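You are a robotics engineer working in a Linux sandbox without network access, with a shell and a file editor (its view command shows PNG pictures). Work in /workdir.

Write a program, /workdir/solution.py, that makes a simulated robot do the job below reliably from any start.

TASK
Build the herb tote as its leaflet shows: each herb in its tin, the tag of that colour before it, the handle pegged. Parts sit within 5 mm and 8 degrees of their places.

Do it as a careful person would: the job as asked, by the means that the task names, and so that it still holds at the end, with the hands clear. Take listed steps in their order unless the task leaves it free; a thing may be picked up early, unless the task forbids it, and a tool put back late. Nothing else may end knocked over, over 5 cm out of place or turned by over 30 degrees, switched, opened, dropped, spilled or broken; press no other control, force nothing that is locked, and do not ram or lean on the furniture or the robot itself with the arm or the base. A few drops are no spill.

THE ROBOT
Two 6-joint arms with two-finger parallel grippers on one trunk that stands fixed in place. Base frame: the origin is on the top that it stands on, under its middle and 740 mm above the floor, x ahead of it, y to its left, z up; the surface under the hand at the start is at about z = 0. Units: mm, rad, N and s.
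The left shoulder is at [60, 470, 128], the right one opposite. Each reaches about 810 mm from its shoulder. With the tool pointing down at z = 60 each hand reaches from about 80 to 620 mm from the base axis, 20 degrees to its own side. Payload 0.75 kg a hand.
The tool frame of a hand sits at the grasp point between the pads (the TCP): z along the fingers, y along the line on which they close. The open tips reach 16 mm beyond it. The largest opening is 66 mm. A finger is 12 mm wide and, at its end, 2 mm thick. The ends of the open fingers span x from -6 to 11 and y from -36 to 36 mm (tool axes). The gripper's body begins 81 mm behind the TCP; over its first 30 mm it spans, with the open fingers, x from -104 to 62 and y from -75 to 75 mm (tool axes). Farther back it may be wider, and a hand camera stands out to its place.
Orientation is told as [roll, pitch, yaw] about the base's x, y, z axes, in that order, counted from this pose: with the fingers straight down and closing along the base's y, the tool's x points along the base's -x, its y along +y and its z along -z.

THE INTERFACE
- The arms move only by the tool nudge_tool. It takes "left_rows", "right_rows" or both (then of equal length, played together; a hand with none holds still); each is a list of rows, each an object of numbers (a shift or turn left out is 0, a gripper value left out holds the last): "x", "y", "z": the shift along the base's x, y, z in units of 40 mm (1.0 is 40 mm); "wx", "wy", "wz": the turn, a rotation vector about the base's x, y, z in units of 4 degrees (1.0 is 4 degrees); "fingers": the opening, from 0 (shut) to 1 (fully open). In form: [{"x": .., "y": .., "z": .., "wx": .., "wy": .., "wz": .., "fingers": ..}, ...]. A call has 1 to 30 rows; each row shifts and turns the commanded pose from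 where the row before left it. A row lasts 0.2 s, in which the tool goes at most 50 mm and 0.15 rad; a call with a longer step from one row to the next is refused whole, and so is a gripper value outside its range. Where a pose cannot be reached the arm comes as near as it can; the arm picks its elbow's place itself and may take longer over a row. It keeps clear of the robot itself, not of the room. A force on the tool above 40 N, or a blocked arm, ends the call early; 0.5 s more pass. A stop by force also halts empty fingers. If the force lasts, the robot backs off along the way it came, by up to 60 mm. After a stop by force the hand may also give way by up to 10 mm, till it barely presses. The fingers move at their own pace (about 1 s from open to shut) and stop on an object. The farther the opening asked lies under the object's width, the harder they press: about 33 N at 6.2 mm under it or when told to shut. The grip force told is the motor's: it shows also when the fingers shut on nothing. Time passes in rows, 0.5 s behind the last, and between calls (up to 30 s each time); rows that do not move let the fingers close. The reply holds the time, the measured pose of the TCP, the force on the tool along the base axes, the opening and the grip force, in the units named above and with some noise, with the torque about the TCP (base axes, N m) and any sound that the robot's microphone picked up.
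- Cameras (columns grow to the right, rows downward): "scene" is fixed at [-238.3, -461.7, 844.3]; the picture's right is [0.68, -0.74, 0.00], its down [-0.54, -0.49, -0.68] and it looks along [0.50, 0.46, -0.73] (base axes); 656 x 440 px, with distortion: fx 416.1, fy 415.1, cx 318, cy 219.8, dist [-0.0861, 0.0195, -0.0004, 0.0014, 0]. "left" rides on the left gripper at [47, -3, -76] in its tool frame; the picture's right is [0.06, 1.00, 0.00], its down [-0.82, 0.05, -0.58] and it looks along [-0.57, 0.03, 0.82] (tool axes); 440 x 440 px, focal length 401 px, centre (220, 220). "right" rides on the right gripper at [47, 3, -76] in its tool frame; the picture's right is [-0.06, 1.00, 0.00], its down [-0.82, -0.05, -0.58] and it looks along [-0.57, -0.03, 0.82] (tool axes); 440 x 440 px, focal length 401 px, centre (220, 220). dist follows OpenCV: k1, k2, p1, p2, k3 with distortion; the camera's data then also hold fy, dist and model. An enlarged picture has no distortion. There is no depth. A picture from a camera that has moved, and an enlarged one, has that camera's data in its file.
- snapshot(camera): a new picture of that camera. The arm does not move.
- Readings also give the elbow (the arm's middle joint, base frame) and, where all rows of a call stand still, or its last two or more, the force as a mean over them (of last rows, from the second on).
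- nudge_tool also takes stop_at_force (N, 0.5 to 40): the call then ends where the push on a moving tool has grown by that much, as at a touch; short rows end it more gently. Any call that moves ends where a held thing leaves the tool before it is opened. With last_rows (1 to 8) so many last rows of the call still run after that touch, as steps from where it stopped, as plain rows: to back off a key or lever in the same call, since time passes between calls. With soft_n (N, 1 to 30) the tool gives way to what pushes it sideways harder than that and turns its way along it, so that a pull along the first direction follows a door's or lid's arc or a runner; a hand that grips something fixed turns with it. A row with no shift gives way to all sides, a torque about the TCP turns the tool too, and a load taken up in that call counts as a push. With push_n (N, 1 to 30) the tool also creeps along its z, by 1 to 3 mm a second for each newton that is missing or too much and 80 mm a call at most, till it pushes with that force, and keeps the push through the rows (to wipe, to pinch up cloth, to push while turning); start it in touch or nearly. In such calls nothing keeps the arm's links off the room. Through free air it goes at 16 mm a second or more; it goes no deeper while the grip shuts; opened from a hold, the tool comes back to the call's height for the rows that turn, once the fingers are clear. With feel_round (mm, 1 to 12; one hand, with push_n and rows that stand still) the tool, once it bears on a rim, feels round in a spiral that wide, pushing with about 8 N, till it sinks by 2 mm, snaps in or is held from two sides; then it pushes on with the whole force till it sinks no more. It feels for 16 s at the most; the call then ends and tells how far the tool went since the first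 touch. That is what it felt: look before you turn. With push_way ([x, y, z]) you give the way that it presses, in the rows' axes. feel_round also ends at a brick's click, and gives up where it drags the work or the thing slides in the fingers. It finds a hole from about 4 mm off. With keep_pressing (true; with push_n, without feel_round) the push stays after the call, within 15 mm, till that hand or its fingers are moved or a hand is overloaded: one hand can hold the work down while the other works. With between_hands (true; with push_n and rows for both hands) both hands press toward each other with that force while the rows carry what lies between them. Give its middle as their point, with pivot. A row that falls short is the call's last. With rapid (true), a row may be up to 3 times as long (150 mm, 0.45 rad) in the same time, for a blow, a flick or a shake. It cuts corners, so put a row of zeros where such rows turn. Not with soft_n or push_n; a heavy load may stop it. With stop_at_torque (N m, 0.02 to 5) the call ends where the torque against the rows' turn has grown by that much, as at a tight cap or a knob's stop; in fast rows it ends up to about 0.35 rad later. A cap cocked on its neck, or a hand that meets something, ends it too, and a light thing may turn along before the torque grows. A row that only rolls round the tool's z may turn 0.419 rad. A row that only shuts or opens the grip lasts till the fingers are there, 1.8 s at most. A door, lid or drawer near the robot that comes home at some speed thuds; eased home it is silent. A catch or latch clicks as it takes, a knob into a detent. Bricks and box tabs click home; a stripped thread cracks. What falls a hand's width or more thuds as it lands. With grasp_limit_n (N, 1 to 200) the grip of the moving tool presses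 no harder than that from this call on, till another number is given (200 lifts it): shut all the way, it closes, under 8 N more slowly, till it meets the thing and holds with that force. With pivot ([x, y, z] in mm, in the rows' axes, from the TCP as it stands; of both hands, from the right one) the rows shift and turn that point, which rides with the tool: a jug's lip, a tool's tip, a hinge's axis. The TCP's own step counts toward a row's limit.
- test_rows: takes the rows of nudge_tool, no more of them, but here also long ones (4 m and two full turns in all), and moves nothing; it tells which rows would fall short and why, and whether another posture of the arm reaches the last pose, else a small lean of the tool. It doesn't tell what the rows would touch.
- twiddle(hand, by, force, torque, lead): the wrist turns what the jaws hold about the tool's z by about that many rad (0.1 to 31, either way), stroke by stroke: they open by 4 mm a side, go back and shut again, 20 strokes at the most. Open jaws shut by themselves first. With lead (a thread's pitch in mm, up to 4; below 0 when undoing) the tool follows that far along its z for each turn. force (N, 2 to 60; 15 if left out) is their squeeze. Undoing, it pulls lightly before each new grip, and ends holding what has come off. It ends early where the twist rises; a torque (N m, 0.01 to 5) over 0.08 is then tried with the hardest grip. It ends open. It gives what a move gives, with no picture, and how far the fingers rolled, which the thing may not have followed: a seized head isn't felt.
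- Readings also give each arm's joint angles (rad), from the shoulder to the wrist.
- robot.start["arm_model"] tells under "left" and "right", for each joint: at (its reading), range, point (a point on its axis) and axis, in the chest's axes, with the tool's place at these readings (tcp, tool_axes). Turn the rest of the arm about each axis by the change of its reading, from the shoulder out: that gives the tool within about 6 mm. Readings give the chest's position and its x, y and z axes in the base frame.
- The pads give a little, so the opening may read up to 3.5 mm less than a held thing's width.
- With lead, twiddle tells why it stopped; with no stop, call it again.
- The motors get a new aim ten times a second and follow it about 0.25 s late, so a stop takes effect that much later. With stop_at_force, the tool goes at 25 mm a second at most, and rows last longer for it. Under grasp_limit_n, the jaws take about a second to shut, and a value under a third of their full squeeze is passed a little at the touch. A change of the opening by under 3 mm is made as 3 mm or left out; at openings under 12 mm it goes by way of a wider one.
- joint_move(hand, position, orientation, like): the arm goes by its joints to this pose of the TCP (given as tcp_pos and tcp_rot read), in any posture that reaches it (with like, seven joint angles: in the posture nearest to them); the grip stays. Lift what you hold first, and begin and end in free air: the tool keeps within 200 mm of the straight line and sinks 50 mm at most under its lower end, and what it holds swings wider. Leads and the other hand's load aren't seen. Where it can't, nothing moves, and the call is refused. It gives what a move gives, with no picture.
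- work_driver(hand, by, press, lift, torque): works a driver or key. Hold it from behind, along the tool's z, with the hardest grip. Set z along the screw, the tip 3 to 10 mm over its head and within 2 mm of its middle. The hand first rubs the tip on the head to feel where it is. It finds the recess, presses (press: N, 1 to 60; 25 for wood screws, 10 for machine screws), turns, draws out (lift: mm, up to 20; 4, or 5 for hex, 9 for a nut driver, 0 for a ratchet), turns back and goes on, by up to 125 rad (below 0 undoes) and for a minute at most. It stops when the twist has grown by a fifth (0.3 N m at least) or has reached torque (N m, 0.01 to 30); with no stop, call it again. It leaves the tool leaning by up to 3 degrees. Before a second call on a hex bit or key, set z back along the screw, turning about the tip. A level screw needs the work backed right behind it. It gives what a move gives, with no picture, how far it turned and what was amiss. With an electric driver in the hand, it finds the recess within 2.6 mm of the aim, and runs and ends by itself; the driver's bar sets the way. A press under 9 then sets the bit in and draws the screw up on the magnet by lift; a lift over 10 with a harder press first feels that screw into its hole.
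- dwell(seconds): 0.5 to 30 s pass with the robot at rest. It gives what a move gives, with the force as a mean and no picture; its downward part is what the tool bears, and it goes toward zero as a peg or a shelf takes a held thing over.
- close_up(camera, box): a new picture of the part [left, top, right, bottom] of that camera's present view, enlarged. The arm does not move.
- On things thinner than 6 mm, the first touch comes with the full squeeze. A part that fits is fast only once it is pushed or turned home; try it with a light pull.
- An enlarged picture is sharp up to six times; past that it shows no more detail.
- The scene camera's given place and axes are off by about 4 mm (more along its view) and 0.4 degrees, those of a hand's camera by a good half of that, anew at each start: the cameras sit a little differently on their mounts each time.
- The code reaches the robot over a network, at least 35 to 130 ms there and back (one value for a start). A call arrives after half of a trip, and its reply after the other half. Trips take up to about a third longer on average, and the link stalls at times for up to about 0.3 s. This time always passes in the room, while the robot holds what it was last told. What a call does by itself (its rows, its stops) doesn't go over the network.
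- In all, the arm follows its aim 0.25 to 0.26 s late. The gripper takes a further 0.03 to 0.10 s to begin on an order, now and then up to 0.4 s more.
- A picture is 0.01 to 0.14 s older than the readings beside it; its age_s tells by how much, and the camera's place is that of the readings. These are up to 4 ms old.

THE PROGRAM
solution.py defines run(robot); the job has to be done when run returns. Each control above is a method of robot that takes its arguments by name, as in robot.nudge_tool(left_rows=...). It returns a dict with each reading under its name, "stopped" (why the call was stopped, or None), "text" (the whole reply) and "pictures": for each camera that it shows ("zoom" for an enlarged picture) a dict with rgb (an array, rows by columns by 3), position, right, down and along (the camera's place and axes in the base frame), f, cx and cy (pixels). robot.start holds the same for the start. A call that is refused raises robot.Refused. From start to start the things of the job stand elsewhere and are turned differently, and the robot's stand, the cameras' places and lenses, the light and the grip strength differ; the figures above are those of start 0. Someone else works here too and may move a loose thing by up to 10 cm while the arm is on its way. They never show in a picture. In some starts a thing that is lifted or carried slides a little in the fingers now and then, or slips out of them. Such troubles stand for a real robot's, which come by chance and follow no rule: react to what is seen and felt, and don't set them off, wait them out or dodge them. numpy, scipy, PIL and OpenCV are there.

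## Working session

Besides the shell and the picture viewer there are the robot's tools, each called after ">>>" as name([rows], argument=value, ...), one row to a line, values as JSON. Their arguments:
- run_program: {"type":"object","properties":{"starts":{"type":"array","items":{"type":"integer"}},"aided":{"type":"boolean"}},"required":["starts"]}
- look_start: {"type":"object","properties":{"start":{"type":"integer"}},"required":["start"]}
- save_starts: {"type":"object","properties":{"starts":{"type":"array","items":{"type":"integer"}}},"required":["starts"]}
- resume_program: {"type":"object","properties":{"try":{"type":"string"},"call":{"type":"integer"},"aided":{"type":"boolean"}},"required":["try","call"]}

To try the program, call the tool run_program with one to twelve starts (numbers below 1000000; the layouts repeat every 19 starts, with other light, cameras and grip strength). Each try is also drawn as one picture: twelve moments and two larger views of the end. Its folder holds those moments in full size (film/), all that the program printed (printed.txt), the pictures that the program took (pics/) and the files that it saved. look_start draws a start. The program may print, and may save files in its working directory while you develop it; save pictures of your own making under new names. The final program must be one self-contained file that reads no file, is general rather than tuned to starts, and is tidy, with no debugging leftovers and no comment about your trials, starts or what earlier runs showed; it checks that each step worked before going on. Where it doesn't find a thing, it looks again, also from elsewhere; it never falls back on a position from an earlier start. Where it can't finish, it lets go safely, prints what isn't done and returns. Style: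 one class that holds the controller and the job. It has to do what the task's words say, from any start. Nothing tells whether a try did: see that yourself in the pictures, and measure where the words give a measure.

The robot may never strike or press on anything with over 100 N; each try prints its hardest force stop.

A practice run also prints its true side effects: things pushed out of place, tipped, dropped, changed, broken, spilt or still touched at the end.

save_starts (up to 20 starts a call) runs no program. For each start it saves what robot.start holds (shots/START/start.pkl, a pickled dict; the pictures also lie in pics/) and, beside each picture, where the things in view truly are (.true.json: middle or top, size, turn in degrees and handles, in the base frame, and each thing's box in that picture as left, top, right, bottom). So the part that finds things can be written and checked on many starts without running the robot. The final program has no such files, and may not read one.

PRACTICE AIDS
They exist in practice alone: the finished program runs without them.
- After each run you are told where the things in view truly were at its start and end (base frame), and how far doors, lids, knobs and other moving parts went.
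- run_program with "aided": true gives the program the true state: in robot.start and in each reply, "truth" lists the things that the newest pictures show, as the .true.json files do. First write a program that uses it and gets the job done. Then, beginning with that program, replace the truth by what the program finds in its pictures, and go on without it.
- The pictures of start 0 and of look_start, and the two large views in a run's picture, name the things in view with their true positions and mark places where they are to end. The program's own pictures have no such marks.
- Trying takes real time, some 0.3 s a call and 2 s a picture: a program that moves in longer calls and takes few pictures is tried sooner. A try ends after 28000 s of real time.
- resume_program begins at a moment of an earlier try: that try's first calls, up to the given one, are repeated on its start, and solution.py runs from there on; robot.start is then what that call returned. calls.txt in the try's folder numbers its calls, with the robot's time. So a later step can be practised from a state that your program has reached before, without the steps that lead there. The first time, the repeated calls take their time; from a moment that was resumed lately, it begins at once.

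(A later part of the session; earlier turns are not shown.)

```bash
cd /workdir; cat src/50_plan.py; cat src/20_arm.py
```

```text
    # ---------------------------------------------------------------- planning

    def seat(self, name):
        """The pose in which a part belongs, as its base stands now."""
        place = PLACES[name]
        frames = [self.where(base) @ pose(place.feature) for base in place.base]
        if len(frames) == 2:
            along, middle = unit(frames[1][:3, 3] - frames[0][:3, 3]), (frames[0][:3, 3] + frames[1][:3, 3]) / 2
            across, foot = unit(np.cross(Z, along)), np.mean([self.where(base)[:3, 3] for base in place.base], 0)
            upright = middle - np.cross(across, Z) * (np.cross(across, Z) @ (middle - foot))
            frames = [pose(upright, np.c_[along, across, np.cross(along, across)])]
        return frames[0] @ pose(place.at)

    def goal(self, name):
        """The poses in which a part may end, and the ways there as moves of those poses."""
        place, seat = PLACES[name], self.seat(name)
        ways = [Record(moves=seat @ way.moves @ inverse(seat), cost=way.cost) for way in place.ways]
        return Record(seats=seat @ place.turns, costs=np.zeros(len(place.turns)), ways=ways)

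    def parking(self, name, near, count=14):
        """A goal on free patches of the table, where a part lies as it does now or else as it is apt to."""
        model, world = self.parts[name].shape, self.obstacles("left", [name], other_arm=False)
        rests = [spin(turn) for turn, lift, _ in model.rests[:1 if name in TINS + HERBS else None] if not lift]
        turns = [self.where(name)[:3, :3]] * (not self.holder_of(name) and name not in BOARDS) + rests
        turns = np.resize(turns if self.bold else turns[0], (2500, 3, 3))
        frames = pose(np.c_[self.random.uniform(*PARKING, (2500, 2)), np.zeros(2500)], about(Z, np.arange(2500)) @ turns)
        frames = frames @ pose(-model.middle)
        frames[:, 2, 3] -= apply(frames, model.corners)[..., 2].min(1)
        dots, world.planes[world.high[:, 2] <= 0, :, 3] = apply(frames, model.dots[::len(model.dots) // 60 + 1]), 1e6
        room = gaps(world, dots, 0, 60.0) - 999 * ((dots[..., :2] < PARKING[0]) | (dots[..., :2] > PARKING[1])).any((1, 2))
        best = np.argsort(0.04 * np.linalg.norm(dots.mean(1) - near, axis=1) - room)[:count * (1 + self.bold)]
        best = best[room[best] > 6]
        require(len(best), "there is no room to set it down")
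        return Record(seats=frames[best], costs=np.zeros(len(best)),
                      ways=[Record(moves=pose(np.outer((50, 20, drop), Z)), cost=2 * drop) for drop in (0, 4)])

    def stopover(self, name):
        """A goal on the table, each seat at the cost for one hand alone to take a part from there to its place."""
        goal, grasps, costs = self.parking(name, self.seat(name)[:3, 3], 200), grasps_of(kind_of(name)), []
        seats = self.random.permutation(goal.seats)[:40]
        for hand in HANDS:
            ends = self.placings(hand, name, grasps, self.goal(name))[0] - grasps.cost
            rows = np.argsort(ends + 2 * self.random.random(len(ends)))[:100]
            costs.append([min(self.pickings(hand, name, chosen_rows(grasps, rows), seat)[0] + ends[rows]) for seat in seats])
        best = np.argsort(np.min(costs, 0))[:16]
        return Record(seats=seats[best], costs=STOPOVER + np.min(costs, 0)[best], ways=goal.ways)

    def strain(self, hand, q):
        """How awkward postures are: stretched, folded, straight at the wrist or near a limit."""
        leeway = self.leeway(hand, q)
        excess = np.stack([1.0 - q[..., 2], q[..., 2] - 2.3, 0.7 - q[..., 4], 0.6 - 2 * leeway]) / 0.3
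        return np.where(leeway > 0.07, (np.maximum(excess, 0) ** 2).sum(0), np.inf)

    def effort(self, hand, world, stops, widths):
        """What it costs to pass through stops, each given as tool poses and the fingers' play about the part.

        It costs more where the hand has failed before at a pose like the first stop.
        """
        postures = [self.solve(hand, tools) for tools, _ in stops]
        cost, least = np.max([self.strain(hand, q) for q in postures], 0), np.full(len(widths), 14.0)
        for setback in self.setbacks[hand]:
            cost += SETBACK * np.exp(-(((stops[0][0] - setback) / (0.7, 0.7, 0.7, 30)) ** 2).sum((1, 2)))
        for q, (_, play) in zip(postures, stops):
            for width in np.unique(widths):
                rows = np.flatnonzero(np.isfinite(cost) & (widths == width) & (least > 1))
                if len(rows):
                    balls = hand_balls(min(width + play, FULL_OPENING))
                    least[rows] = np.minimum(least[rows], self.clearance(hand, q[rows], world, balls, 14))
        return np.where(least > 1, cost + 32 / np.maximum(least, 1) ** 2, np.inf)

    def workspace(self, hand, name):
        """What a hand has to keep clear of at close quarters with a part. A bold one may graze all but the robot."""
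        world = self.obstacles(hand, [name], other_arm=False)
        world.planes[np.isin(world.owners, [herb for herb in HERBS if herb in self.built]), :, 3] += LEAVES_GIVE
        world.planes[~np.isin(world.owners, ("trunk", "foot")), :, 3] += GRAZE * self.bold
        return world

    def pickings(self, hand, name, grasps, frame):
        """For each grasp: the cost of picking the part up that way from a pose, the fingers' play and their skew."""
        world, costs = self.workspace(hand, name), []
        sunk = np.clip(-apply(frame, self.parts[name].shape.corners)[:, 2].min(), 0, 4)
        world.planes[world.high[:, 2] <= 0, :, 3] += sunk
        manners = [(play, 0) for play in PLAYS] + [(PLAYS[1], skew) for skew in (-SKEW, SKEW) if name == "handle"]
        for play, skew in manners:
            tools = skewed(frame, skew) @ grasps.tool
            stops = [(tools @ pose(-back * Z), play) for back in (0, 18, STANDOFF + grasps.depth[0])]
            stops.append((pose(LIFT * Z) @ tools, 0))
            costs.append(self.effort(hand, world, stops, grasps.span) + 128 / play ** 2 + 30 * abs(skew))
        return np.min(costs, 0) + grasps.cost, *np.array(manners)[np.argmin(costs, 0)].T

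    def placings(self, hand, name, grasps, goal):
        """For each grasp: the cost of setting the part in its place, with the numbers of the best way and seat."""
        world, count = self.workspace(hand, name), len(grasps.tool)
        tools, widths = (goal.seats[:, None] @ grasps.tool).reshape(-1, 4, 4), np.tile(grasps.span, len(goal.seats))
        keys = (tools.reshape(-1, 16) @ np.cos(np.arange(16)) + widths).round(8)
        _, first, back = np.unique(keys, return_index=True, return_inverse=True)
        costs = []
        for way in goal.ways:
            stops = [(way.moves[-1] @ tools[first] @ pose(-away * Z), RELEASE)
                     for away in (0, 18, RETREAT + grasps.depth[0])]
            stops += [(move @ tools[first], 0) for move in way.moves[:-1]]
            costs.append(self.effort(hand, world, stops, widths[first])[back] + way.cost + np.repeat(goal.costs, count))
        costs = np.reshape(costs, (-1, count))
        extra = grasps.cost + LONG_LEVER * (np.abs(grasps.tool[:, 0, 3]) > 95)
        return costs.min(0) + extra, np.divmod(costs.argmin(0), len(goal.seats))

    def crowding(self, grasp, others):
        """What it costs a second hand to take each of some grasps while the first holds, and then leaves, the part."""
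        poses = [(grasp.tool @ pose(-back * Z), grasp.span + RELEASE) for back in (0, 20, RETREAT)] + [(grasp.tool, grasp.width)]
        world, least = gather([entry for each in poses for entry in hand_solids(*each)]), np.full(len(others.tool), 14.0)
        dots = np.vstack([apply(tool, hand_balls(opening)[:2 * len(FINGER_DOTS), :3]) for tool, opening in poses])
        wide = others.span + PLAYS[0]
        for back, openings in [(0, others.width)] + [(back, wide) for back in (0, 12, 30, STANDOFF)]:
            tools, rows = others.tool @ pose(-back * Z), np.flatnonzero(least > 2.5)
            least[rows] = np.minimum(least[rows], hand_gaps(world, tools[rows], openings[rows], 14))
            for opening in np.unique(openings[least > 2.5]) if back == 0 else ():
                rows = np.flatnonzero((least > 2.5) & (openings == opening))
                fingers = gather(hand_solids(np.eye(4), opening)[-2 * len(FINGER):])
                least[rows] = np.minimum(least[rows], gaps(fingers, apply(inverse(tools[rows]), dots), 0, 14))
        return np.where(least > 2.5, 70 / np.maximum(least, 1) ** 2, np.inf)

    def meeting(self, name, giver, given, taken):
        """The cost and the part's pose of the best handover between two grasps, high over the table."""
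        taker, count, model = OTHER[giver], 1500, self.parts[name].shape
        turns = Rotation.random(count, random_state=2).as_matrix()
        if len(model.outline) and model.size[0] > 30:
            turns = spin(self.random.normal(size=(count, 3)) * (0.25, 0.25, 0)) @ about(Z, np.arange(count))
        middle = (given.tool[:3, 3] + taken.tool[:3, 3]) / 2
        frames = pose(self.random.uniform((200, -110, 270), (420, 110, 430), (count, 3)), turns) @ pose(-middle)
        stops = [(hand, frames @ grasp.tool @ pose(-back * Z)) for hand, grasp in ((giver, given), (taker, taken))
                 for back in (0, STANDOFF)]
        postures = [self.solve(hand, tools) for hand, tools in stops]
        cost = sum(self.strain(hand, q) for (hand, _), q in zip(stops, postures)) / 2
        cost += 6 * np.linalg.norm(((model.middle - middle) @ turns.transpose(0, 2, 1))[:, :2], axis=1) / 100
        world = self.obstacles(giver, [name], other_arm=False)
        for k in np.argsort(cost)[:25]:
            if not np.isfinite(cost[k]):
                break
            load = apply(inverse(given.tool), model.dots)
            links = gather(self.arm_solids(giver, postures[0][k])[:7] + self.arm_solids(giver, postures[1][k])[:7])
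            taking = np.array([postures[2][k], postures[3][k]])
            if min(self.clearance(giver, postures[0][k], world, hand_balls(given.width, load)).min(),
                   self.clearance(taker, taking, world, hand_balls(FULL_OPENING)).min(),
                   self.clearance(taker, taking, links, hand_balls(FULL_OPENING)).min()) > 20:
                return cost[k], frames[k]
        return np.inf, None

    def best_few(self, costs, count):
        """The cheapest rows, with chance deciding between much alike ones."""
        rows = np.argsort(costs + 0.7 * self.random.random(len(costs)))[:count]
        return rows[np.isfinite(costs[rows])]

    def plan(self, name, goal):
        """The cheapest chain of (hand, grasp) that takes a part from where it is to its goal, or one of infinite cost."""
        grasps, holder = grasps_of(kind_of(name)), self.holder_of(name)
        ends = {hand: self.placings(hand, name, grasps, goal)[0] for hand in HANDS}
        chains = []
        for hand in [holder] if holder else HANDS:
            if holder:
                firsts, costs = self.present_grasp(hand), np.zeros(1)
                last = self.placings(hand, name, firsts, goal)[0]
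            else:
                firsts, last = Record(**vars(grasps)), ends[hand] - grasps.cost
                costs, firsts.play, firsts.skew = self.pickings(hand, name, grasps, self.where(name))
            k = np.argmin(costs + last)
            chains.append(Record(cost=costs[k] + last[k], steps=[(hand, chosen_rows(firsts, k))], done=True))
            chains += [Record(cost=costs[k], steps=[(hand, chosen_rows(firsts, k))], done=False)
                       for k in self.best_few(costs, 8)]
        best = min((chain for chain in chains if chain.done), key=lambda chain: chain.cost)
        chains = [chain for chain in chains if not chain.done]
        for _ in range(2):
            finished, onward = [], []
            for chain in sorted(chains, key=lambda chain: chain.cost)[:24]:
                taker = OTHER[chain.steps[-1][0]]
                if chain.cost + HANDOVER + min(ends[hand].min() for hand in HANDS) >= best.cost:
                    break
                rows = np.r_[self.best_few(ends[taker], 90), self.best_few(0.15 * grasps.cost, 70)]
                crowding = chain.cost + HANDOVER + self.crowding(chain.steps[-1][1], chosen_rows(grasps, rows))
                for group, costs in ((finished, crowding + ends[taker][rows]), (onward, crowding + grasps.cost[rows])):
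                    group += [Record(cost=costs[k], steps=chain.steps + [(taker, chosen_rows(grasps, rows[k]))])
                              for k in self.best_few(costs, 4)]
            for chain in sorted(finished, key=lambda chain: chain.cost)[:20]:
                chain.meetings = []
                for (giver, given), (_, taken) in zip(chain.steps, chain.steps[1:]):
                    cost, frame = self.meeting(name, giver, given, taken) if chain.cost < best.cost else (0, None)
                    chain.cost, chain.meetings = chain.cost + cost, chain.meetings + [frame]
                best = chain if chain.cost < best.cost else best
            chains = onward
        best.goal = goal
        return best

    def next_leg(self, name):
        """The best chain toward a part's place: all the way, or to a stopover on the table."""
        for self.bold in (False, True):
            chain = self.plan(name, self.goal(name))
            chain.final = True
            if not self.holder_of(name) and chain.cost > STOPOVER + 6:
                detour = self.plan(name, self.stopover(name))
                chain, detour.final = min(chain, detour, key=lambda each: each.cost), False
            if chain.cost < 30:
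                break
        return chain

    def pair_up(self, names):
        """Lets two like parts trade their places in the tote if that makes them easier to put in."""
        costs = []
        for _ in range(2):
            costs.append(sum(min(self.plan(name, self.goal(name)).cost, 30) for name in names))
            self.parts.update(zip(names, [self.parts[name] for name in names[::-1]]))
        if costs[1] < costs[0]:
            self.parts.update(zip(names, [self.parts[name] for name in names[::-1]]))

    def holder_of(self, name):
        return next((hand for hand, hold in self.held.items() if hold.name == name), None)

    def present_grasp(self, hand):
        hold = self.held[hand]
        return Record(tool=inverse(hold.grip)[None], cost=np.zeros(1),
                      **{key: np.array([getattr(hold.grasp, key)]) for key in ("width", "span", "depth")})
class ToteBuilder:
    """The controller and the job."""

    def __init__(self, robot):
        self.robot, self.mishaps = robot, (RuntimeError, ValueError, LookupError, robot.Refused)
        self.random = np.random.default_rng(0)
        self.offset = {hand: np.zeros(6) for hand in HANDS}
        self.shift = {hand: np.zeros(3) for hand in HANDS}
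        self.shoulder = dict(SHOULDER)
        self.told, self.read, self.width, self.aim = {}, {}, {}, {}
        self.take_readings(robot.start)
        self.way = {hand: np.zeros(6) for hand in HANDS}
        for hand in HANDS:
            self.aim[hand] = self.read[hand] + self.lead(hand, self.read[hand], np.zeros(6))
        self.parts, self.held, self.fallen, self.troubles, self.room, self.built = {}, {}, {}, {}, [], []
        self.setbacks = {hand: [] for hand in HANDS}
        self.bold = False
        self.given_mount = {"scene": np.eye(4)}
        for hand in HANDS:
            self.given_mount[hand] = inverse(self.tool(hand)) @ self.given_pose(robot.start["pictures"][hand])
        self.mount = dict(self.given_mount)
        self.lens = {camera: robot.start["pictures"][camera] for camera in self.mount}

    # ---------------------------------------------------------------- kinematics

    def links(self, hand, q):
        """The frames of turret, upper arm, forearm, wrist fork, wrist and tool."""
        shifts = (self.shoulder[hand], 0 * Z, UPPER_ARM, FOREARM * Z, 0 * Z, HAND_LENGTH * Z)
        frames = []
        for index, (shift, axis) in enumerate(zip(shifts, (Z, Y, Y, Z, Y, Z))):
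            joint = pose(shift, about(axis, q[..., index]))
            frames.append(frames[-1] @ joint if frames else joint)
        return frames

    def tool(self, hand, q=None):
        return self.links(hand, self.joints(hand) if q is None else q)[-1]

    def motors(self, hand, told):
        return self.solve(hand, pose(self.shift[hand] + self.shoulder[hand] - SHOULDER[hand]) @ told)

    def joints(self, hand):
        return self.read[hand] + self.offset[hand]

    def solve(self, hand, tool):
        """The joint angles for tool poses; a pose beyond reach gives a stretched arm."""
        wrist = tool[..., :3, 3] - HAND_LENGTH * tool[..., :3, 2] - self.shoulder[hand]
        upper, crook = np.linalg.norm(UPPER_ARM), np.arctan2(UPPER_ARM[0], UPPER_ARM[2])
        cosine = ((wrist ** 2).sum(-1) - upper ** 2 - FOREARM ** 2) / (2 * upper * FOREARM)
        bend = np.arccos(np.clip(cosine, -1, 1))
        turret = np.arctan2(wrist[..., 1], wrist[..., 0])
        lean = np.arctan2(np.hypot(wrist[..., 0], wrist[..., 1]), wrist[..., 2])
        lean = lean - np.arctan2(FOREARM * np.sin(bend), upper + FOREARM * np.cos(bend))
        rest = about(Y, -lean - bend) @ about(Z, -turret) @ tool[..., :3, :3]
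        return np.stack([turret, lean - crook, bend + crook,
                         np.arctan2(rest[..., 1, 2], rest[..., 0, 2]),
                         np.arccos(np.clip(rest[..., 2, 2], -1, 1)),
                         np.arctan2(rest[..., 2, 1], -rest[..., 2, 0])], -1)

    def leeway(self, hand, q):
        """How far the joints are from their nearest limit, or the wrist from the turret's axis; negative beyond it."""
        read, lean = q - self.offset[hand], q[..., 1]
        outreach = UPPER_ARM[0] * np.cos(lean) + UPPER_ARM[2] * np.sin(lean) + FOREARM * np.sin(lean + q[..., 2])
        return np.minimum(np.minimum(read - JOINT_LOW, JOINT_HIGH - read).min(-1), (outreach - 80) / 400)

    def jacobian(self, hand, q, point):
        frames = self.links(hand, q)
        axes = np.array([frame[:3, k] for frame, k in zip(frames, (2, 1, 1, 2, 1, 2))])
        origins = np.array([frame[:3, 3] for frame in frames])
        return np.hstack([np.cross(axes, point - origins), axes]).T

    def lead(self, hand, q, way):
        """By how much the aim has to lead the joints while they move that way."""
        frames = self.links(hand, q)
        elbow, wrist, tool = frames[2][..., :3, 3], frames[3][..., :3, 3], frames[5]
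        masses = ((0.8, 0.3 * SHOULDER[hand] + 0.7 * elbow, 1), (0.32, 0.67 * elbow + 0.33 * wrist, 2),
                  (0.41, 0.2 * elbow + 0.8 * wrist, 3),
                  (0.9, wrist + 85 * tool[..., :3, 2] - 12 * tool[..., :3, 0], 5))
        load = np.zeros(q.shape)
        for joint, (frame, k) in enumerate(zip(frames, (2, 1, 1, 2, 1, 2))):
            moment = sum(mass * (at - frame[..., :3, 3]) for mass, at, last in masses if last >= joint)
            load[..., joint] = 9.81e-3 * (moment[..., 0] * frame[..., 1, k] - moment[..., 1] * frame[..., 0, k])
        return SAG * load + way * (PLAY + PLAY_GAIN * np.abs(load))

    # ---------------------------------------------------------------- motion

    def call(self, name, **arguments):
        reply = getattr(self.robot, name)(**arguments)
        if "left_tcp_pos" in reply:
            self.take_readings(reply)
        return reply

    def take_readings(self, reply):
        for hand in HANDS:
            turn = Rotation.from_euler("xyz", reply[hand + "_tcp_rot"]).as_matrix() @ np.diag([-1, 1, -1])
            self.told[hand] = pose(reply[hand + "_tcp_pos"], turn)
            self.read[hand] = self.motors(hand, self.told[hand])
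            self.width[hand] = reply[hand + "_gripper_width"]

    def send(self, hand, aims):
        """Plays a list of joint aims as rows. Tells whether all of them ran."""
        start = self.aim[hand]
        chain = [start]
        for aim in aims:
            step = step_between(*self.tool(hand, np.array([chain[-1], aim])))
            count = int(max(np.linalg.norm(step[:3]) / 46, np.linalg.norm(step[3:]) / 0.14)) + 1
            chain += list(np.linspace(chain[-1], aim, count + 1)[1:])
        tools = self.tool(hand, np.array(chain))
        steps = step_between(tools[:-1], tools[1:]) / np.repeat([40, np.radians(4)], 3)
        rows = [dict(zip(("x", "y", "z", "wx", "wy", "wz"), step.tolist())) for step in steps]
        for first in range(0, len(rows), 30):
            reply = self.call("nudge_tool", **{hand + "_rows": rows[first:first + 30]})
            if reply["stopped"] or "reach" in reply["text"]:
                self.aim[hand] = self.read[hand].copy()
                return False
        self.aim[hand] = chain[-1]
        return True

    def follow(self, hand, path, pace=36.0, learn=0.6):
        """Moves along joint waypoints, at most `pace` mm a row, making up for sag and friction."""
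        points = np.vstack([self.joints(hand), path])
        steps = np.diff(points, axis=0)
        lengths = np.abs(steps) @ SWING
        lengths = np.maximum(lengths, 260 * np.abs(steps).max(1)) / pace
        marks = np.r_[0, np.cumsum(lengths + 1e-9)]
        count = int(np.ceil(marks[-1] * 1.2))
        share = np.arange(1, count + 1) / count
        along = marks[-1] * (share - 0.06 * np.sin(2 * np.pi * share))
        wanted = np.stack([np.interp(along, marks, points[:, j]) for j in range(6)], 1) - self.offset[hand]
        leads = [self.lead(hand, wanted, way) for way in (-1, 1)]
        at, aim, way, driven, aims = self.read[hand], self.aim[hand], self.way[hand], np.zeros(6, bool), []
        for q, down, up in zip(wanted, *leads):
            moving = np.abs(q - at) > 1.5e-4
            way, at = np.where(moving, np.sign(q - at), way), np.where(moving, q, at)
            aim, driven = np.where(moving, q + np.where(way > 0, up, down), aim), driven | moving
            aims.append(aim)
        if not self.send(hand, aims + aims[-1:]):
            for holder in list(self.held):
                self.check_hold(holder)
            return False
        self.way[hand] = way
        now = self.read[hand]
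        self.aim[hand] = aim + learn * driven * (now + self.lead(hand, now, way) - aim)
        return True

    def settle(self, hand, goal, points, within=0.6, tries=6, loose=0 * Z):
        """Brings points of the tool to where they are at a goal pose, moving only joints worth their friction."""
        point, squash = apply(goal, points.mean(0)), np.eye(3) - 0.85 * np.outer(loose, loose)
        levers = np.vstack([squash @ np.c_[np.eye(3), -skew(arm)] for arm in apply(goal, points) - point])
        weight = np.linalg.cholesky(levers.T @ levers / len(points) + np.diag(np.repeat([0, 200], 3))).T
        for attempt in range(tries + 1):
            q = self.joints(hand)
            error = weight @ step_between(self.tool(hand) @ pose(points.mean(0)), goal @ pose(points.mean(0)))
            if np.linalg.norm(error) < within or attempt == tries or (attempt > 1 and np.linalg.norm(error) > 5):
                break
            jacobian = weight @ self.jacobian(hand, q, point)
            reach = np.linalg.norm(jacobian, axis=0)
            best, change = error @ error, None
            for chosen in map(np.array, itertools.product((False, True), repeat=6)):
                used = jacobian * chosen
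                step = np.linalg.solve(used.T @ used + np.eye(6), used.T @ error)
                doubt = chosen * reach * np.where(step * self.way[hand] > 0, 1.0e-3, 1.4e-3)
                cost = np.sum((used @ step - error) ** 2) + doubt @ doubt
                if cost < best - 1e-9:
                    best, change = cost, step
            if change is None or not self.follow(hand, [q + change]):
                break
        return np.linalg.norm(error)

    def line(self, hand, start, end, spacing=8.0):
        """Joint waypoints along the straight way between two tool poses."""
        step = step_between(start, end)
        count = int(max(np.linalg.norm(step[:3]), 150 * np.linalg.norm(step[3:])) / spacing) + 1
        return self.solve(hand, moved(start, np.arange(1, count + 1)[:, None] / count * step))

    def glide(self, hand, goal, pace=14.0, learn=0.6):
        """Goes straight to a tool pose. The other hand makes way if it is empty."""
        path, other = self.line(hand, self.tool(hand), goal), gather(self.arm_solids(OTHER[hand]))
        if self.clearance(hand, path, other, hand_balls(self.width[hand], self.load(hand))).min() < 14:
            self.rest(OTHER[hand])
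        return self.follow(hand, path, pace, learn)

    def set_fingers(self, hand, opening, squeeze=200):
        """Opens or shuts a hand; with that many newtons at most."""
        if abs(min(opening, FULL_OPENING) - self.width[hand]) > 2:
            rows = [{"fingers": float(min(opening / FULL_OPENING, 1))}, {}, {}]
            self.call("nudge_tool", **{hand + "_rows": rows}, grasp_limit_n=squeeze)

    def relax(self, hand):
        """Takes the strain out of the joints, so that the arm neither presses nor springs away."""
        self.send(hand, [self.read[hand] + self.lead(hand, self.read[hand], np.zeros(6))] * 2)
```

```bash
cd /workdir; cat dev/harness.py dev/scripts/b.py; cat src/45_find.py
```

```text
# ==================================================================== development harness
import os, pickle, time, traceback
np.set_printoptions(precision=1, suppress=True, linewidth=250)
START = int(os.getcwd().split('start')[-1].split('_')[0]) if 'start' in os.getcwd() else -1


def fmt(v):
    if isinstance(v, (float, np.floating)): return f'{v:.2f}'
    if isinstance(v, np.ndarray): return str(v[:3, 3]) if v.shape == (4, 4) else str(v) if v.size <= 6 else f'<{v.shape}>'
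    if isinstance(v, Record): return ''
    if isinstance(v, (list, tuple)): return ','.join(v) if v and all(isinstance(x, str) for x in v) else f'#{len(v)}'
    return str(v)


class Dev(ToteBuilder):
    calls, depth, shots, truth, pictures, patience = 0, 0, 0, None, True, 8

    def say(s, *a):
        with open('log.txt', 'a') as f: print(f'{s.calls:4d} {time.process_time():4.0f} ' + ' ' * s.depth, *a, file=f)

    def call(s, name, **k):
        r = s.dropping(k)
        if r: return r
        r = super().call(name, **k); s.calls += 1; s.reply = r
        for t in r.get('truth') or (): vars(s).setdefault('seen_true', []).append(t)
        if r.get('truth'): s.truth = r['truth']
        for h in HANDS if 'left_joint angles' in r else ():
            d = np.delete(r[h + '_joint angles'], 2) - s.read[h]
            if getattr(s, 'signs', None) is None: s.signs = {}
            if np.abs(np.abs(np.delete(r[h + '_joint angles'], 2))[[0, 3, 5]] - np.abs(s.read[h])[[0, 3, 5]]).max() > 0.05: s.say('JOINTS', h, r[h + '_joint angles'], s.read[h].round(3).tolist())
        odd = [l for l in r['text'].split('\n') if l.strip() and not l.startswith(('left_', 'right_', 'chest', 'time', 'stops so far')) and 'joints allow' not in l]
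        if name != 'close_up' and (r.get('stopped') or odd): s.say('!!', name, r.get('stopped'), ' | '.join(odd)[:300])
        return r

    drop_in = None

    def dropping(s, k):
        """Dev only: opens the fingers a little at a chosen row, to practise the recovery."""
        for h in s.held:
            rows = k.get(h + '_rows')
            if rows and 'x' in rows[0] and s.drop_in is not None and len(s.held) == 1:
                if s.drop_in < len(rows):
                    rows = rows[:s.drop_in + 3]; rows[s.drop_in]['fingers'] = min(1.0, (s.width[h] + 7) / 66); s.drop_in = None
                    s.say('DROP', s.held[h].name, s.middle(s.held[h].name))
                    s.call('nudge_tool', **{h + '_rows': rows + [{}, {}]})
                    return dict(s.call('nudge_tool', **{h + '_rows': [{'fingers': 0.0}, {}]}), stopped='dropped')
                s.drop_in -= len(rows)

    def slim(s, views): return [Record(**{k: (cv2.imencode('.jpg', v, [1, 97, cv2.IMWRITE_JPEG_SAMPLING_FACTOR, cv2.IMWRITE_JPEG_SAMPLING_FACTOR_444])[1] if k == 'rgb' else v) for k, v in vars(w).items() if k in ('camera', 'rgb', 'focal', 'size', 'centre', 'given', 'told', 'width', 'tool', 'pose')}) for w in views]

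    def store(s, label, *more):
        os.makedirs('dumps', exist_ok=True)
        state = {k: v for k, v in vars(s).items() if k not in ('robot', 'reply', 'lens', 'parts', 'mishaps')}
        state['parts'] = {n: Record(pose=p.pose) for n, p in s.parts.items()}
        pickle.dump((state, *more), open(f'dumps/{label}.pkl', 'wb'))

    def keep(s, label):
        pickle.dump({k: v for k, v in vars(s).items() if k not in ('robot', 'reply', 'mishaps')}, open(f'ck_{label.replace(" ", "_")}.pkl', 'wb')); s.say('CHECKPOINT', label, s.calls)

    @classmethod
    def load_from(cls, robot, path):
        s = object.__new__(cls); vars(s).update(pickle.load(open(path, 'rb'))); s.robot = robot; s.depth = s.trouble_count = 0; s.bold = False; vars(s).setdefault("fallen", {}); vars(s).setdefault("setbacks", {h: [] for h in HANDS}); s.mishaps = (RuntimeError, ValueError, LookupError, robot.Refused)
        for n, p in s.parts.items(): p.shape = SHAPES[kind_of(n)]
        return s

    def fit(s, bodies, views, worlds=None):
        before = [b.pose for b in bodies]
        r = super().fit(bodies, views, worlds)
        if worlds is None and hasattr(s, 'stocked') and not hasattr(views[0], 'refit'):
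            for v in r.views if r else (): v.refit = True
            s.shots += 1
            s.say(f'fit#{s.shots}', ''.join(v.camera[0] for v in views), ' '.join(
                f'[{b.name} s{b.support:.2f} n{b.seen} d{step_between(p @ pose(b.model.middle), b.pose @ pose(b.model.middle)) * np.repeat([1, 57.3], 3)}]' for b, p in zip(bodies, before)))
            if r and s.pictures:
                ims = []
                for k, v in enumerate(r.views):
                    sc = 440 / v.rgb.shape[0]; im = cv2.resize(v.rgb[..., ::-1], None, fx=sc, fy=sc); m = r.marks.view == k
                    pts = np.zeros((0, 3)); 
                    for p, a in zip((s.project(v, r.marks.points[m]) + .5) * sc, r.agreement[m]): cv2.circle(im, (int(p[0]), int(p[1])), 1, (0, 255, 0) if a > .3 else (0, 0, 255), -1)
                    ims.append(im)
                os.makedirs('dbg', exist_ok=True); cv2.imwrite(f'dbg/{s.shots:03d}.jpg', np.hstack(ims), [1, 85])
        return r

    dump = ()

    def measure(s, names, views):
        if names[0] in s.dump:
            os.makedirs('dumps', exist_ok=True)
            state = {k: v for k, v in vars(s).items() if k not in ('robot', 'reply', 'lens', 'parts', 'mishaps')}
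            state['parts'] = {n: Record(pose=p.pose) for n, p in s.parts.items()}
            slim = [Record(**{k: (cv2.imencode('.png', v)[1] if k == 'rgb' else v) for k, v in vars(w).items() if k in ('camera', 'rgb', 'focal', 'size', 'centre', 'given', 'told', 'width', 'tool', 'pose')}) for w in views]
            pickle.dump((state, names, slim), open(f'dumps/{s.shots + 1:03d}.pkl', 'wb'))
        return super().measure(names, views)

    def find(s, name, views, centre=None, radius=0, anyhow=False):
        if anyhow and (name not in TAGS or radius != 20) or name == 'peg 2' and not hasattr(s, 'stocked'):
            s.store(f'find{s.calls}_{name.replace(" ", "_")}', name, s.slim(views), centre)
        r = super().find(name, views, centre, radius, anyhow)
        s.say('find', name, r, *([s.middle(name), 'up', s.where(name)[2, :3]] if r else [])); return r

    def lose(s, name): s.say('LOST', name, s.middle(name)); super().lose(name)

    def set_fingers(s, hand, opening, squeeze=200):
        c = s.calls; super().set_fingers(hand, opening, squeeze)
        if s.calls > c and opening < 66: s.say('fingers', hand, round(float(opening), 1), '->', s.width[hand], s.reply[hand + '_finger_force'])

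    def advance(s, hand, goal, way):
        r = super().advance(hand, goal, way)
        s.say(f'advance short {r:.1f} err', step_between(goal, s.tool(hand)) * np.repeat([1, 57.3], 3), 'F', np.array(s.reply.get(hand + '_contact_force', 0)), 'w', s.width[hand]); return r

    def peck(s, hand, tool, spots, back, within):
        super().peck(hand, tool, spots, back, within)
        s.say('peck', *(apply(s.tool(hand), spots) - apply(tool, spots)), 'F', np.array(s.reply[hand + '_contact_force']))

    def attempt(s, action, name):
        def watched(name):
            try: action(name)
            except (ValueError, LookupError, s.robot.Refused): s.say('BUG', traceback.format_exc()); print('BUG'); raise
        ok = super().attempt(watched, name)
        if not ok:
            s.say('TROUBLE', name, s.troubles[name]); s.trouble_count = getattr(s, 'trouble_count', 0) + 1
            if s.trouble_count < 7: print(s.calls, name, s.troubles[name])
            if s.trouble_count >= s.patience: raise SystemError('patience')
        elif action == s.install: s.keep(name)
        return ok

    def colour_shares(s, name, views):
        r = super().colour_shares(name, views); s.say('shares', name, r if r is None else f'{r[0]:.2f} {r.max():.2f} {r.mean():.2f}'); return r

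    def plan(s, name, goal):
        c = super().plan(name, goal)
        s.say('plan', name, f'give {int(s.bold)}', (round(float(c.cost), 1), [f"{h} w{g.width:.0f} k{getattr(g, 'skew', 0)} at{apply(g.tool, np.array([2.5, 0, 11])).round()} z{g.tool[:3, 2]}" for h, g in c.steps])); return c

    def travel(s, hand, q):
        ok = super().travel(hand, q)
        if not ok: s.say('travel failed', hand, np.round(q, 2).tolist(), 'clear', s.clearance(hand, np.array([s.joints(hand), q]), s.obstacles(hand), hand_balls(s.width[hand], s.load(hand))))
        return ok


def traced(name, short=False):
    def method(s, *a, **k):
        if not short: s.say('>', name, *map(fmt, a))
        s.depth += 1
        try: r = getattr(super(Dev, s), name)(*a, **k)
        finally: s.depth -= 1
        if short: s.say(name, *map(fmt, a[:1]), '=', fmt(r) if not isinstance(r, tuple) else ' '.join(map(fmt, r)))
        elif r is not None and not isinstance(r, Record): s.say('<', name, fmt(r))
        return r
    setattr(Dev, name, method)


for name_ in ('locate', 'pick', 'hand_over', 'put', 'insert', 'thread', 'let_go', 'is_home', 'set_down', 'even_out', 'shuffle', 'pair_up', 'stopover'): traced(name_)
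for name_ in ('settle', 'misfit', 'line_up'): traced(name_, True)


def begin(robot, args):
    if args and args[0].endswith('.pkl'): return Dev.load_from(robot, '/workdir/runs/' + args[0])
    s = Dev(robot); s.take_stock(); s.stocked = True; s.keep('stock'); return s


def attempt(s, f, *a):
    try: f(*a); return True
    except RuntimeError as e: s.say('TROUBLE', e); print(*a, e)
    except Exception: s.say(traceback.format_exc()); print(traceback.format_exc()[-500:])


def run(robot):
    args = ARGS
    try:
        s = begin(robot, args)
        for names in STEPS:
            if not s.do_step(names) or names[0] in args: break
        else: s.say('FINAL'); s.do_step([name for name in TAGS + PEGS if not s.stays(name)])
        for hand in HANDS: s.rest(hand)
        print('left:', [n for n in PLACES if n not in s.built][:3], s.calls)
    except SystemError: print('gave up', s.calls)
    except Exception: print(traceback.format_exc()[-500:])

    # ---------------------------------------------------------------- finding parts by their colour

    @staticmethod
    def pixel_grid(view, step):
        rows, columns = (np.arange(0, size, step) for size in view.rgb.shape[:2])
        return np.stack(np.meshgrid(columns, rows), -1)

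    def spots_seen(self, view, step, z):
        """Where the rays of every step-th pixel meet a level plane."""
        grid = self.pixel_grid(view, step)
        rays = self.rays(view, grid.reshape(-1, 2))
        reach = (view.pose[2, 3] - z) / np.maximum(-rays[:, 2:], 0.05)
        return (view.pose[:3, 3] + rays * np.maximum(reach, 1)).reshape(grid.shape[:2] + (3,))

    def learn_light(self, leaflet, table):
        """Takes each camera's white from the leaflet's paper, and the light's fall-off from the table."""
        corner, up, across = self.leaflet.corners[:3]
        shares = box(np.linspace(0.1, 0.9, 25), np.linspace(0.1, 0.9, 20), (0,))
        sheet, papers = corner + shares[:, :2] @ np.array([across - corner, up - corner]), {}
        for view in leaflet:
            pixels = self.project(view, sheet).astype(int)
            pixels = pixels[((pixels > 0) & (pixels < view.size)).all(1)]
            seen = view.rgb[pixels[:, 1], pixels[:, 0]].astype(float)
            papers.setdefault(view.camera, []).extend(seen[seen.sum(1) >= np.median(seen.sum(1))])
        self.gain = {camera: np.float32(PAPER / np.median(seen, 0)) for camera, seen in papers.items()}
        spots = np.vstack([self.spots_seen(view, 12, 0).reshape(-1, 3) for view in table])
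        tones = np.vstack([self.tones(view)[::12, ::12].reshape(-1, 3) for view in table])
        bare = ((np.abs(tones[:, 1:] - PALETTE["table"][1:3]) < 0.04).all(1)
                & ((spots[:, :2] > TABLE_LOW) & (spots[:, :2] < TABLE_HIGH)).all(1))
        cells, shade = ((spots[bare, :2] - TABLE_LOW) // LIGHT_CELL).astype(int).T, tones[bare, 0]
        self.light = np.full(cells.max(1) + 1, np.median(shade))
        for blur, leeway in ((12, 0.6), (7, 0.3), (3.5, 0.2), (2.5, 0.2)):
            miss, sums = shade - self.light[tuple(cells)], np.zeros(self.light.shape + (2,))
            np.add.at(sums, tuple(cells), np.c_[miss, np.ones(len(miss))] * np.exp(-0.5 * (miss[:, None] / leeway) ** 2))
            sums = cv2.GaussianBlur(sums, (0, 0), blur)
            self.light += sums[..., 0] / (sums[..., 1] + 0.5)

    def labels(self, view):
        """For each pixel, the number of the palette's colour that it shows most likely."""
        if not hasattr(view, "labels"):
            tones = cv2.GaussianBlur(self.tones(view), (0, 0), 0.9)
            cells = np.float32((self.spots_seen(view, 8, 10)[..., :2] - TABLE_LOW) / LIGHT_CELL - 0.5)
            light = cv2.remap(self.light.T, cells, None, cv2.INTER_LINEAR, borderMode=cv2.BORDER_REPLICATE)
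            tones[..., 0] -= cv2.resize(light, tones.shape[1::-1])
            view.labels, least = np.full(tones.shape[:2], len(PALETTE), np.uint8), np.full(tones.shape[:2], 15, np.float32)
            for number, entry in enumerate(PALETTE.values()):
                a, b = unit(np.array(entry[1:3]))
                axes = np.array([[1, 0, 0], [0, a, b], [0, -b, a]]) / np.array(entry[3:])[:, None]
                away = cv2.transform(tones, np.c_[axes, -axes @ entry[:3]])
                cost = cv2.transform(away * away, np.array([[1, 1, 1, 2 * np.log(np.prod(entry[3:]) / 2e-4)]]))
                view.labels[cost < least], least = number, np.minimum(cost, least)
        return view.labels

    def shows(self, view, colours):
        return np.isin(np.arange(256), [[*PALETTE, None].index(colour) for colour in colours]).astype(np.uint8)[self.labels(view)]

    @staticmethod
    def from_above(view, picture, corner, cell, size):
        """A view's picture cast on a level grid."""
        plane = np.c_[cell * X, cell * Y, corner - view.pose[:3, 3]]
        lens = np.c_[view.focal * X, view.focal * Y, np.r_[view.centre, 1]] @ view.pose[:3, :3].T @ plane
        return cv2.warpPerspective(picture, lens, size, flags=cv2.INTER_LINEAR | cv2.WARP_INVERSE_MAP)

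    def votes(self, views, worlds, colours, z, low, high):
        """For a grid on a level plane: the share of the pictures in which each spot shows one of these colours."""
        size = tuple(((high - low) / CELL).astype(int) + 1)
        shown, seen = np.zeros((2,) + size[::-1], np.float32)
        backdrop = gather([("room", np.eye(4), solid) for solid in (self.leaflet, self.wall)])
        for view, world in zip(views, worlds):
            spots = self.spots_seen(view, 8, z)
            clear = ((spots[..., :2] > low - 20) & (spots[..., :2] < high + 20)).all(-1) & (spots[..., 2] < z + 1)
            if clear.any():
                clear[clear] = ~(hidden(world, view.pose[:3, 3], spots[clear], -1.5)
                                 | hidden(backdrop, view.pose[:3, 3], self.spots_seen(view, 8, 0)[clear], -4))
                weight = cv2.resize(clear.astype(np.float32), view.rgb.shape[1::-1])
                for total, picture in ((shown, weight * self.shows(view, colours)), (seen, weight)):
                    total += self.from_above(view, picture, np.r_[low, z], CELL, size)
        return shown / (seen + 0.5)

    def sightings(self, model, rest, views, worlds, area):
        """The poses, in one rest and with the middle in an area, at which a part's outline best covers its colour."""
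        turn, lift, level = spin(rest[0]), rest[1], rest[2]
        corners = (model.corners - model.middle) @ turn.T
        radius = np.linalg.norm(corners[:, :2], axis=1).max()
        low, high = np.maximum(area[0] - radius - 16, TABLE_LOW - 40), np.minimum(area[1] + radius + 16, TABLE_HIGH + 40)
        votes = self.votes(views, worlds, model.colours, level, low, high)
        votes = cv2.morphologyEx(votes, cv2.MORPH_CLOSE, np.ones((int(np.ptp(corners, axis=0)[:2].min() / 24) * 2 + 1,) * 2))
        half, round_one = int((radius + 16) / CELL), len(model.outline) and abs(turn[2, 2]) > 0.9
        best, yaws = np.full(votes.shape, -1.0), np.zeros(votes.shape)
        for yaw in np.linspace(0, np.pi, 1 if round_one else int(radius / 2.5), endpoint=False):
            outline = cv2.convexHull(np.int32(16 * ((corners @ about(Z, yaw).T)[:, :2] / CELL + half)))
            inside = cv2.fillConvexPoly(np.zeros((2 * half + 1,) * 2, np.uint8), outline, 1, shift=4)
            away = CELL * cv2.distanceTransform(1 - inside, cv2.DIST_L2, 3)
            around = (away > 4) & (away < 14)
            score = cv2.filter2D(votes, -1, inside / inside.sum() - 0.8 * around / around.sum(), borderType=0)
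            yaws[score > best], best = yaw, np.maximum(score, best)
        spots, found = low + CELL * np.stack(np.indices(votes.shape)[::-1], -1), []
        best[((spots < area[0]) | (spots > area[1])).any(-1)] = -1
        while len(found) < (4 if radius > 80 else 12) and best.max() > max(0.08, 0.25 * found[0][0] if found else 0):
            cell = np.array(np.unravel_index(best.argmax(), best.shape)[::-1])
            facing = about(Z, yaws[cell[1], cell[0]]) @ turn
            frame = pose(np.r_[low + CELL * cell, lift - corners[:, 2].min()], facing) @ pose(-model.middle)
            cover, claimed = best.max(), cv2.convexHull(np.int32((apply(frame, model.corners)[:, :2] - low) / CELL))
            if self.overlap(model, frame, worlds[0]) < 0.45:
                found.append((cover, frame))
                cv2.polylines(cv2.fillConvexPoly(best, claimed, -1.0), [claimed], True, -1.0, 5)
            cv2.circle(best, cell.tolist(), 3, -1.0, -1)
        return found

    @staticmethod
    def overlap(model, frame, world):
        """The share of a part that would lie inside other things."""
        return (gaps(world, apply(frame, model.core)[:, None], 0) < -0.5).mean()

    def body(self, name, frame, shift, turn):
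        """A part to be fitted, with the likely errors of its pose along and about the base's axes."""
        model = SHAPES[kind_of(name)]
        return Record(name=name, model=model, pose=frame, pivot=apply(frame, model.middle),
                      doubt=np.diag(np.r_[np.broadcast_to(shift, 3), np.broadcast_to(turn, 3)]))

    def outline_reach(self, model, middle, views, worlds):
        """How far a small part's colour reaches from its middle in each picture, in sixteen directions."""
        ways, rows = ring(1, 0, 16)[:, :2], []
        for view, world in zip(views, worlds):
            scale, centre = view.focal / max(apply(inverse(view.pose), middle)[2], 1), self.project(view, middle)
            if not ((centre > 0) & (centre < view.size)).all() or hidden(world, view.pose[:3, 3], middle[None]):
                continue
            blobs = cv2.connectedComponents(cv2.morphologyEx(self.shows(view, model.colours), cv2.MORPH_OPEN,
                                                             np.ones((3, 3))))[1]
            spots = np.argwhere(blobs)[:, ::-1]
            away, blobs = np.linalg.norm(spots - centre, axis=1) / scale, blobs[spots[:, 1], spots[:, 0]]
            spots = spots[np.isin(blobs, blobs[away < 15]) & (away < 42)]
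            if len(spots) > 150 * scale ** 2:
                rows.append((view, centre, scale, ((spots - centre) @ ways.T).max(0) / scale))
        return ways, rows

    def tumbled(self, model, middle, views, worlds):
        """The poses that best give a small part, which may lie any way, the outlines seen."""
        ways, rows = self.outline_reach(model, middle, views, worlds)
        if len(rows) < 2:
            return []
        corners = model.corners[ConvexHull(model.corners).vertices] - model.middle
        slopes = np.vstack([ways @ view.pose[:3, :2].T for view, *_ in rows])
        turns, shift = Rotation.random(2500, random_state=1).as_matrix(), np.zeros((2500, 3))
        for shake in (0.1, 0.05, 0):
            points = (middle + shift)[:, None] + corners @ turns.transpose(0, 2, 1)
            miss = np.hstack([reach - ((self.project(view, points) - centre) @ ways.T).max(1) / scale
                              for view, centre, scale, reach in rows])
            for _ in range(3):
                weight = 1 / (1 + (np.minimum(miss, 0) / 3) ** 2)
                step = np.linalg.solve(np.einsum("nk,ka,kb->nab", weight, slopes, slopes, optimize=True) + 0.1 * np.eye(3),
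                                       ((weight * miss) @ slopes)[..., None])[..., 0]
                shift, miss = shift + step, miss - step @ slopes.T
            order = np.argsort((np.log1p(miss ** 2) * np.where(miss > 0, 2, 1)).mean(1))[:300]
            alike = np.einsum("aij,bij->ab", turns[order], turns[order]) > 2.8
            order = order[~np.tril(alike, -1).any(1)][:12]
            leaders = pose(middle + shift[order], turns[order]) @ pose(-model.middle)
            turns = spin(shake * self.random.normal(size=(40 * len(order), 3))) @ np.repeat(turns[order], 40, 0)
            shift = np.repeat(shift[order], 40, 0)
        return leaders[:6]

    def lettering(self, frame, views, worlds):
        """How much darker a tag's face is where its name should be than just below that."""
        band, shades = box(np.linspace(-11, 11, 23), (-TAG_THICKNESS,), (2, 3, 4, 5)), [0]
        for view, world in zip(views, worlds):
            eye, spots = view.pose[:3, 3], apply(frame, np.vstack([band, band * [1, 1, -1]]))
            pixels = self.project(view, spots).round().astype(int)
            if (unit(spots[0] - eye) @ frame[:3, 1] > 0.3 and ((pixels > 0) & (pixels < view.size)).all()
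                    and not hidden(world, eye, spots).any()):
                upper, lower = self.tones(view)[pixels[:, 1], pixels[:, 0], 0].reshape(2, -1).mean(1)
                shades.append(lower - upper)
        return np.mean(shades)

    def capping(self, name, frame, views, worlds):
        """How far pictures bear out which end of a tin is the closed one, which alone shows the tin's colour."""
        signs = [0.0]
        for (view, world), (z, side) in itertools.product(zip(views, worlds), ((0, -1), (80, 1))):
            eye, spots = view.pose[:3, 3], apply(frame, ring(15, z))
            pixels = self.project(view, spots).round().astype(int)
            if (side * unit(eye - spots[0]) @ frame[:3, 2] > 0.3 and ((pixels > 0) & (pixels < view.size)).all()
                    and not hidden(world, eye, spots).any()):
                signs.append(side * (0.5 - self.shows(view, SHAPES[name].colours)[pixels[:, 1], pixels[:, 0]].mean()))
        return np.mean(signs)

    def rated(self, body, views, worlds):
        """Gives a fitted body its merit: by its colour's cover, by its edges, and by how little it lies inside others."""
        marks = (self.lettering(body.pose, views, worlds) if body.name in TAGS
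                 else 0.5 * self.capping(body.name, body.pose, views, worlds) if body.name in TINS else 0)
        body.merit = body.cover * (body.support - 0.3 + 0.5 * marks) * body.seen / (body.seen + 30)
        body.merit -= (max(0, self.overlap(body.model, body.pose, worlds[0]) - 0.12)
                       + 0.02 * max(0, -5 - apply(body.pose, body.model.corners)[:, 2].min()))
        return body

    def search(self, name, views, area=(TABLE_LOW, TABLE_HIGH)):
        """The best fit of a part that rests somewhere in an area, or None."""
        def fitted(frame, cover):
            breadth = np.ptp(apply(frame, model.corners)[:, :2], axis=0).max()
            body = self.body(name, frame, *((1.5, 0.08) if name in TAGS else ((4, 4, 2.5), (0.006, 0.006, 8 / breadth))))
            for axis in frame[:3, :3].T[(model.size > 100) & (np.abs(frame[2, :3]) < 0.5)][:1]:
                body.doubt[:3, :3] += 9 * np.outer(axis, axis)
            self.fit([body], views, [worlds])
            body.cover = cover
            return self.rated(body, views, worlds)

        model, bodies = SHAPES[kind_of(name)], []
        worlds = [self.blockers(view, [name] + self.built * (name == "floor")) for view in views]
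        for rest in model.rests:
            for cover, seen_at in self.sightings(model, rest, views, worlds, area):
                if name in TAGS:
                    bodies += [fitted(frame, cover)
                               for frame in self.tumbled(model, apply(seen_at, model.middle), views, worlds)]
                else:
                    bodies.append(fitted(seen_at, cover))
                    if 0.3 < bodies[-1].support < 0.55:
                        bodies.append(fitted(bodies[-1].pose, cover))
                if any(body.merit > 0.15 and body.support > 0.6 for body in bodies):
                    break
            if any(body.merit > 0.11 and body.support > 0.6 for body in bodies):
                break
        return max((body for body in bodies if body.merit > 0.02), key=lambda body: body.merit, default=None)

    def strangers(self, views):
        """Boxes round the things that are no part of the kit. What has little table round it lies beyond the edge."""
        worlds, known = [self.blockers(view) for view in views], self.obstacles("left", other_arm=False)
        known.planes[known.high[:, 2] <= 0, :, 3] = 1e6
        votes = self.votes(views, worlds, [*PALETTE, None][2:], 12, TABLE_LOW, TABLE_HIGH)
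        bare, solid = self.votes(views, worlds, ["table"], 12, TABLE_LOW, TABLE_HIGH), votes > 0.6
        spots = TABLE_LOW + CELL * np.argwhere(solid)[:, ::-1]
        solid[solid] = gaps(known, np.c_[spots, np.full(len(spots), 12)][:, None], 0, 30) > 25
        count, blobs = cv2.connectedComponents(cv2.morphologyEx(np.uint8(solid), cv2.MORPH_OPEN, np.ones((8, 8))))
        boxes = []
        for number in range(1, count):
            away = CELL * cv2.distanceTransform(np.uint8(blobs != number), cv2.DIST_L2, 3)
            if number not in blobs[-1] and bare[(away > 20) & (away < 60)].mean() > 0.35:
                middle, size, angle = cv2.minAreaRect(np.float32(np.argwhere(blobs == number)[:, ::-1]))
                corners = TABLE_LOW + CELL * cv2.boxPoints((middle, np.add(size, 4), angle))
                boxes.append(convex(np.vstack([np.c_[corners, np.full(4, z)] for z in (0, CLUTTER_HEIGHT)])))
        return boxes
```

```bash
cd /workdir; grep -n "fit#\(11[5-9]\|12[0-9]\|13[0-2]\) " runs/032_start70/log.txt | cut -c1-330; grep -n "put blue tag\|> is_home blue\|> is_home slat 2\|put slat 2" runs/032_start70/log.txt | cut -c1-200
```

```text
514:1073  108   fit#115 slrrrr [slat 2 s0.45 n536 d[-0.7 -0.4 -1.2 -0.1  0.   0.2]] [board 1 s0.76 n59 d[ 0.1 -0.8 -0.4  0.4  0.  -0. ]] [board 2 s0.73 n372 d[-1.7 -0.8 -0.1  0.2 -0.3 -0.1]] [floor s0.68 n765 d[-0.5 -0.7  0.5  0.1  0.  -0. ]]
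525:1091  111   fit#116 l [blue tag s0.69 n96 d[ 0.4  0.2 -0.6 -0.2  0.3  0.1]]
527:1093  111   fit#117 l [blue tag s0.72 n97 d[ 0.  -0.  -0.4 -0.1  0.1  0.2]]
533:1105  111   fit#118 slr [blue tag s0.72 n345 d[ 1.   0.7 -2.6 -0.5  0.2 -0.2]]
536:1111  111   fit#119 r [blue tag s0.68 n109 d[ 1.3  0.2 -0.3 -1.5 -0.2  0.1]]
538:1113  111   fit#120 r [blue tag s0.65 n110 d[ 0.1 -1.  -0.9 -1.9 -0.3  1.3]]
546:1136  112    fit#121 srll [blue tag s0.63 n322 d[-0.1  0.6 -1.4 -1.9  0.9 -1. ]] [slat 2 s0.46 n184 d[ 2.5 -0.6  1.2 -0.2 -0.2  0.2]] [floor s0.67 n169 d[-0.8 -0.8 -1.  -0.   0.  -0.1]]
547:1136  112    fit#122 srll [blue tag s0.64 n320 d[-0.3 -0.2 -0.3 -0.   0.   0.1]] [slat 2 s0.63 n179 d[ 0.3 -0.   1.   0.  -0.   0. ]] [floor s0.63 n164 d[ 0.3 -0.4 -0.7 -0.   0.  -0.1]]
551:1149  113     fit#123 slrlll [blue tag s0.61 n486 d[-0.3 -0.  -1.1 -0.1 -0.3  0.3]] [slat 2 s0.54 n224 d[-0.2 -0.4  0.8 -0.2 -0.1  0.2]] [floor s0.68 n243 d[ 0.7 -0.2 -2.1 -0.  -0.   0.1]]
552:1149  114     fit#124 slrlll [blue tag s0.61 n484 d[-0.   0.   0.   0.1  0.   0.1]] [slat 2 s0.54 n233 d[-0.2  0.  -0.1  0.  -0.   0.1]] [floor s0.68 n247 d[ 0.1 -0.  -0.2 -0.  -0.  -0. ]]
557:1157  114    fit#125 slr [blue tag s0.71 n183 d[-0.1 -0.6 -0.2 -1.6  0.2  0. ]] [slat 2 s0.66 n95 d[ 0.2 -0.4  0.3 -0.1  0.1 -0.5]] [floor s0.64 n115 d[ 0.5  0.2  0.4  0.  -0.   0.2]]
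563:1174  115    fit#126 slr [blue tag s0.64 n171 d[ 0.1  0.4 -0.2 -0.2 -0.4  0.6]] [slat 2 s0.64 n95 d[-0.3  0.1  0.6 -0.1 -0.  -0.3]] [floor s0.64 n118 d[ 0.4  0.1 -0.3 -0.  -0.   0.1]]
565:1179  115    fit#127 slr [blue tag s0.71 n167 d[ 0.2 -0.3 -0.4  0.2  0.1 -0.5]] [slat 2 s0.58 n96 d[ 0.6  0.6 -1.2  0.1  0.  -0.1]] [floor s0.64 n111 d[ 0.6 -0.3  0.1  0.   0.  -0. ]]
566:1179  115    fit#128 slr [blue tag s0.72 n165 d[-0.2 -0.1 -0.6 -0.2  0.2  0.1]] [slat 2 s0.64 n90 d[ 0.1  0.   0.4  0.  -0.  -0.1]] [floor s0.63 n111 d[ 0.1 -0.  -0.3 -0.  -0.  -0.1]]
571:1191  116   fit#129 slrlll [blue tag s0.69 n382 d[-0.5  1.9  0.2 -3.  -0.5  0.9]] [slat 2 s0.75 n246 d[-0.9 -0.5  1.4 -1.1  0.1 -0.5]] [floor s0.60 n170 d[-0.9  0.2 -0.1  0.  -0.  -0.1]]
582:1209  118   fit#130 l [pink tag s0.85 n108 d[-0.3 -0.6 -0.5 -0.3  0.4  0. ]]
584:1211  118   fit#131 l [pink tag s0.83 n101 d[-0.1  0.1 -0.4  0.   0.1 -0.1]]
590:1221  118   fit#132 sl [pink tag s0.73 n168 d[ 0.1 -0.6  0.5 -0.3  0.3 -0.2]]
177: 434   60  > is_home blue tin
485: 992  100  > put slat 2 left
513:1061  107  > is_home slat 2
545:1123  111  > put blue tag right
570:1182  115  > is_home blue tag
1125:2352  211  > is_home blue tag
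```

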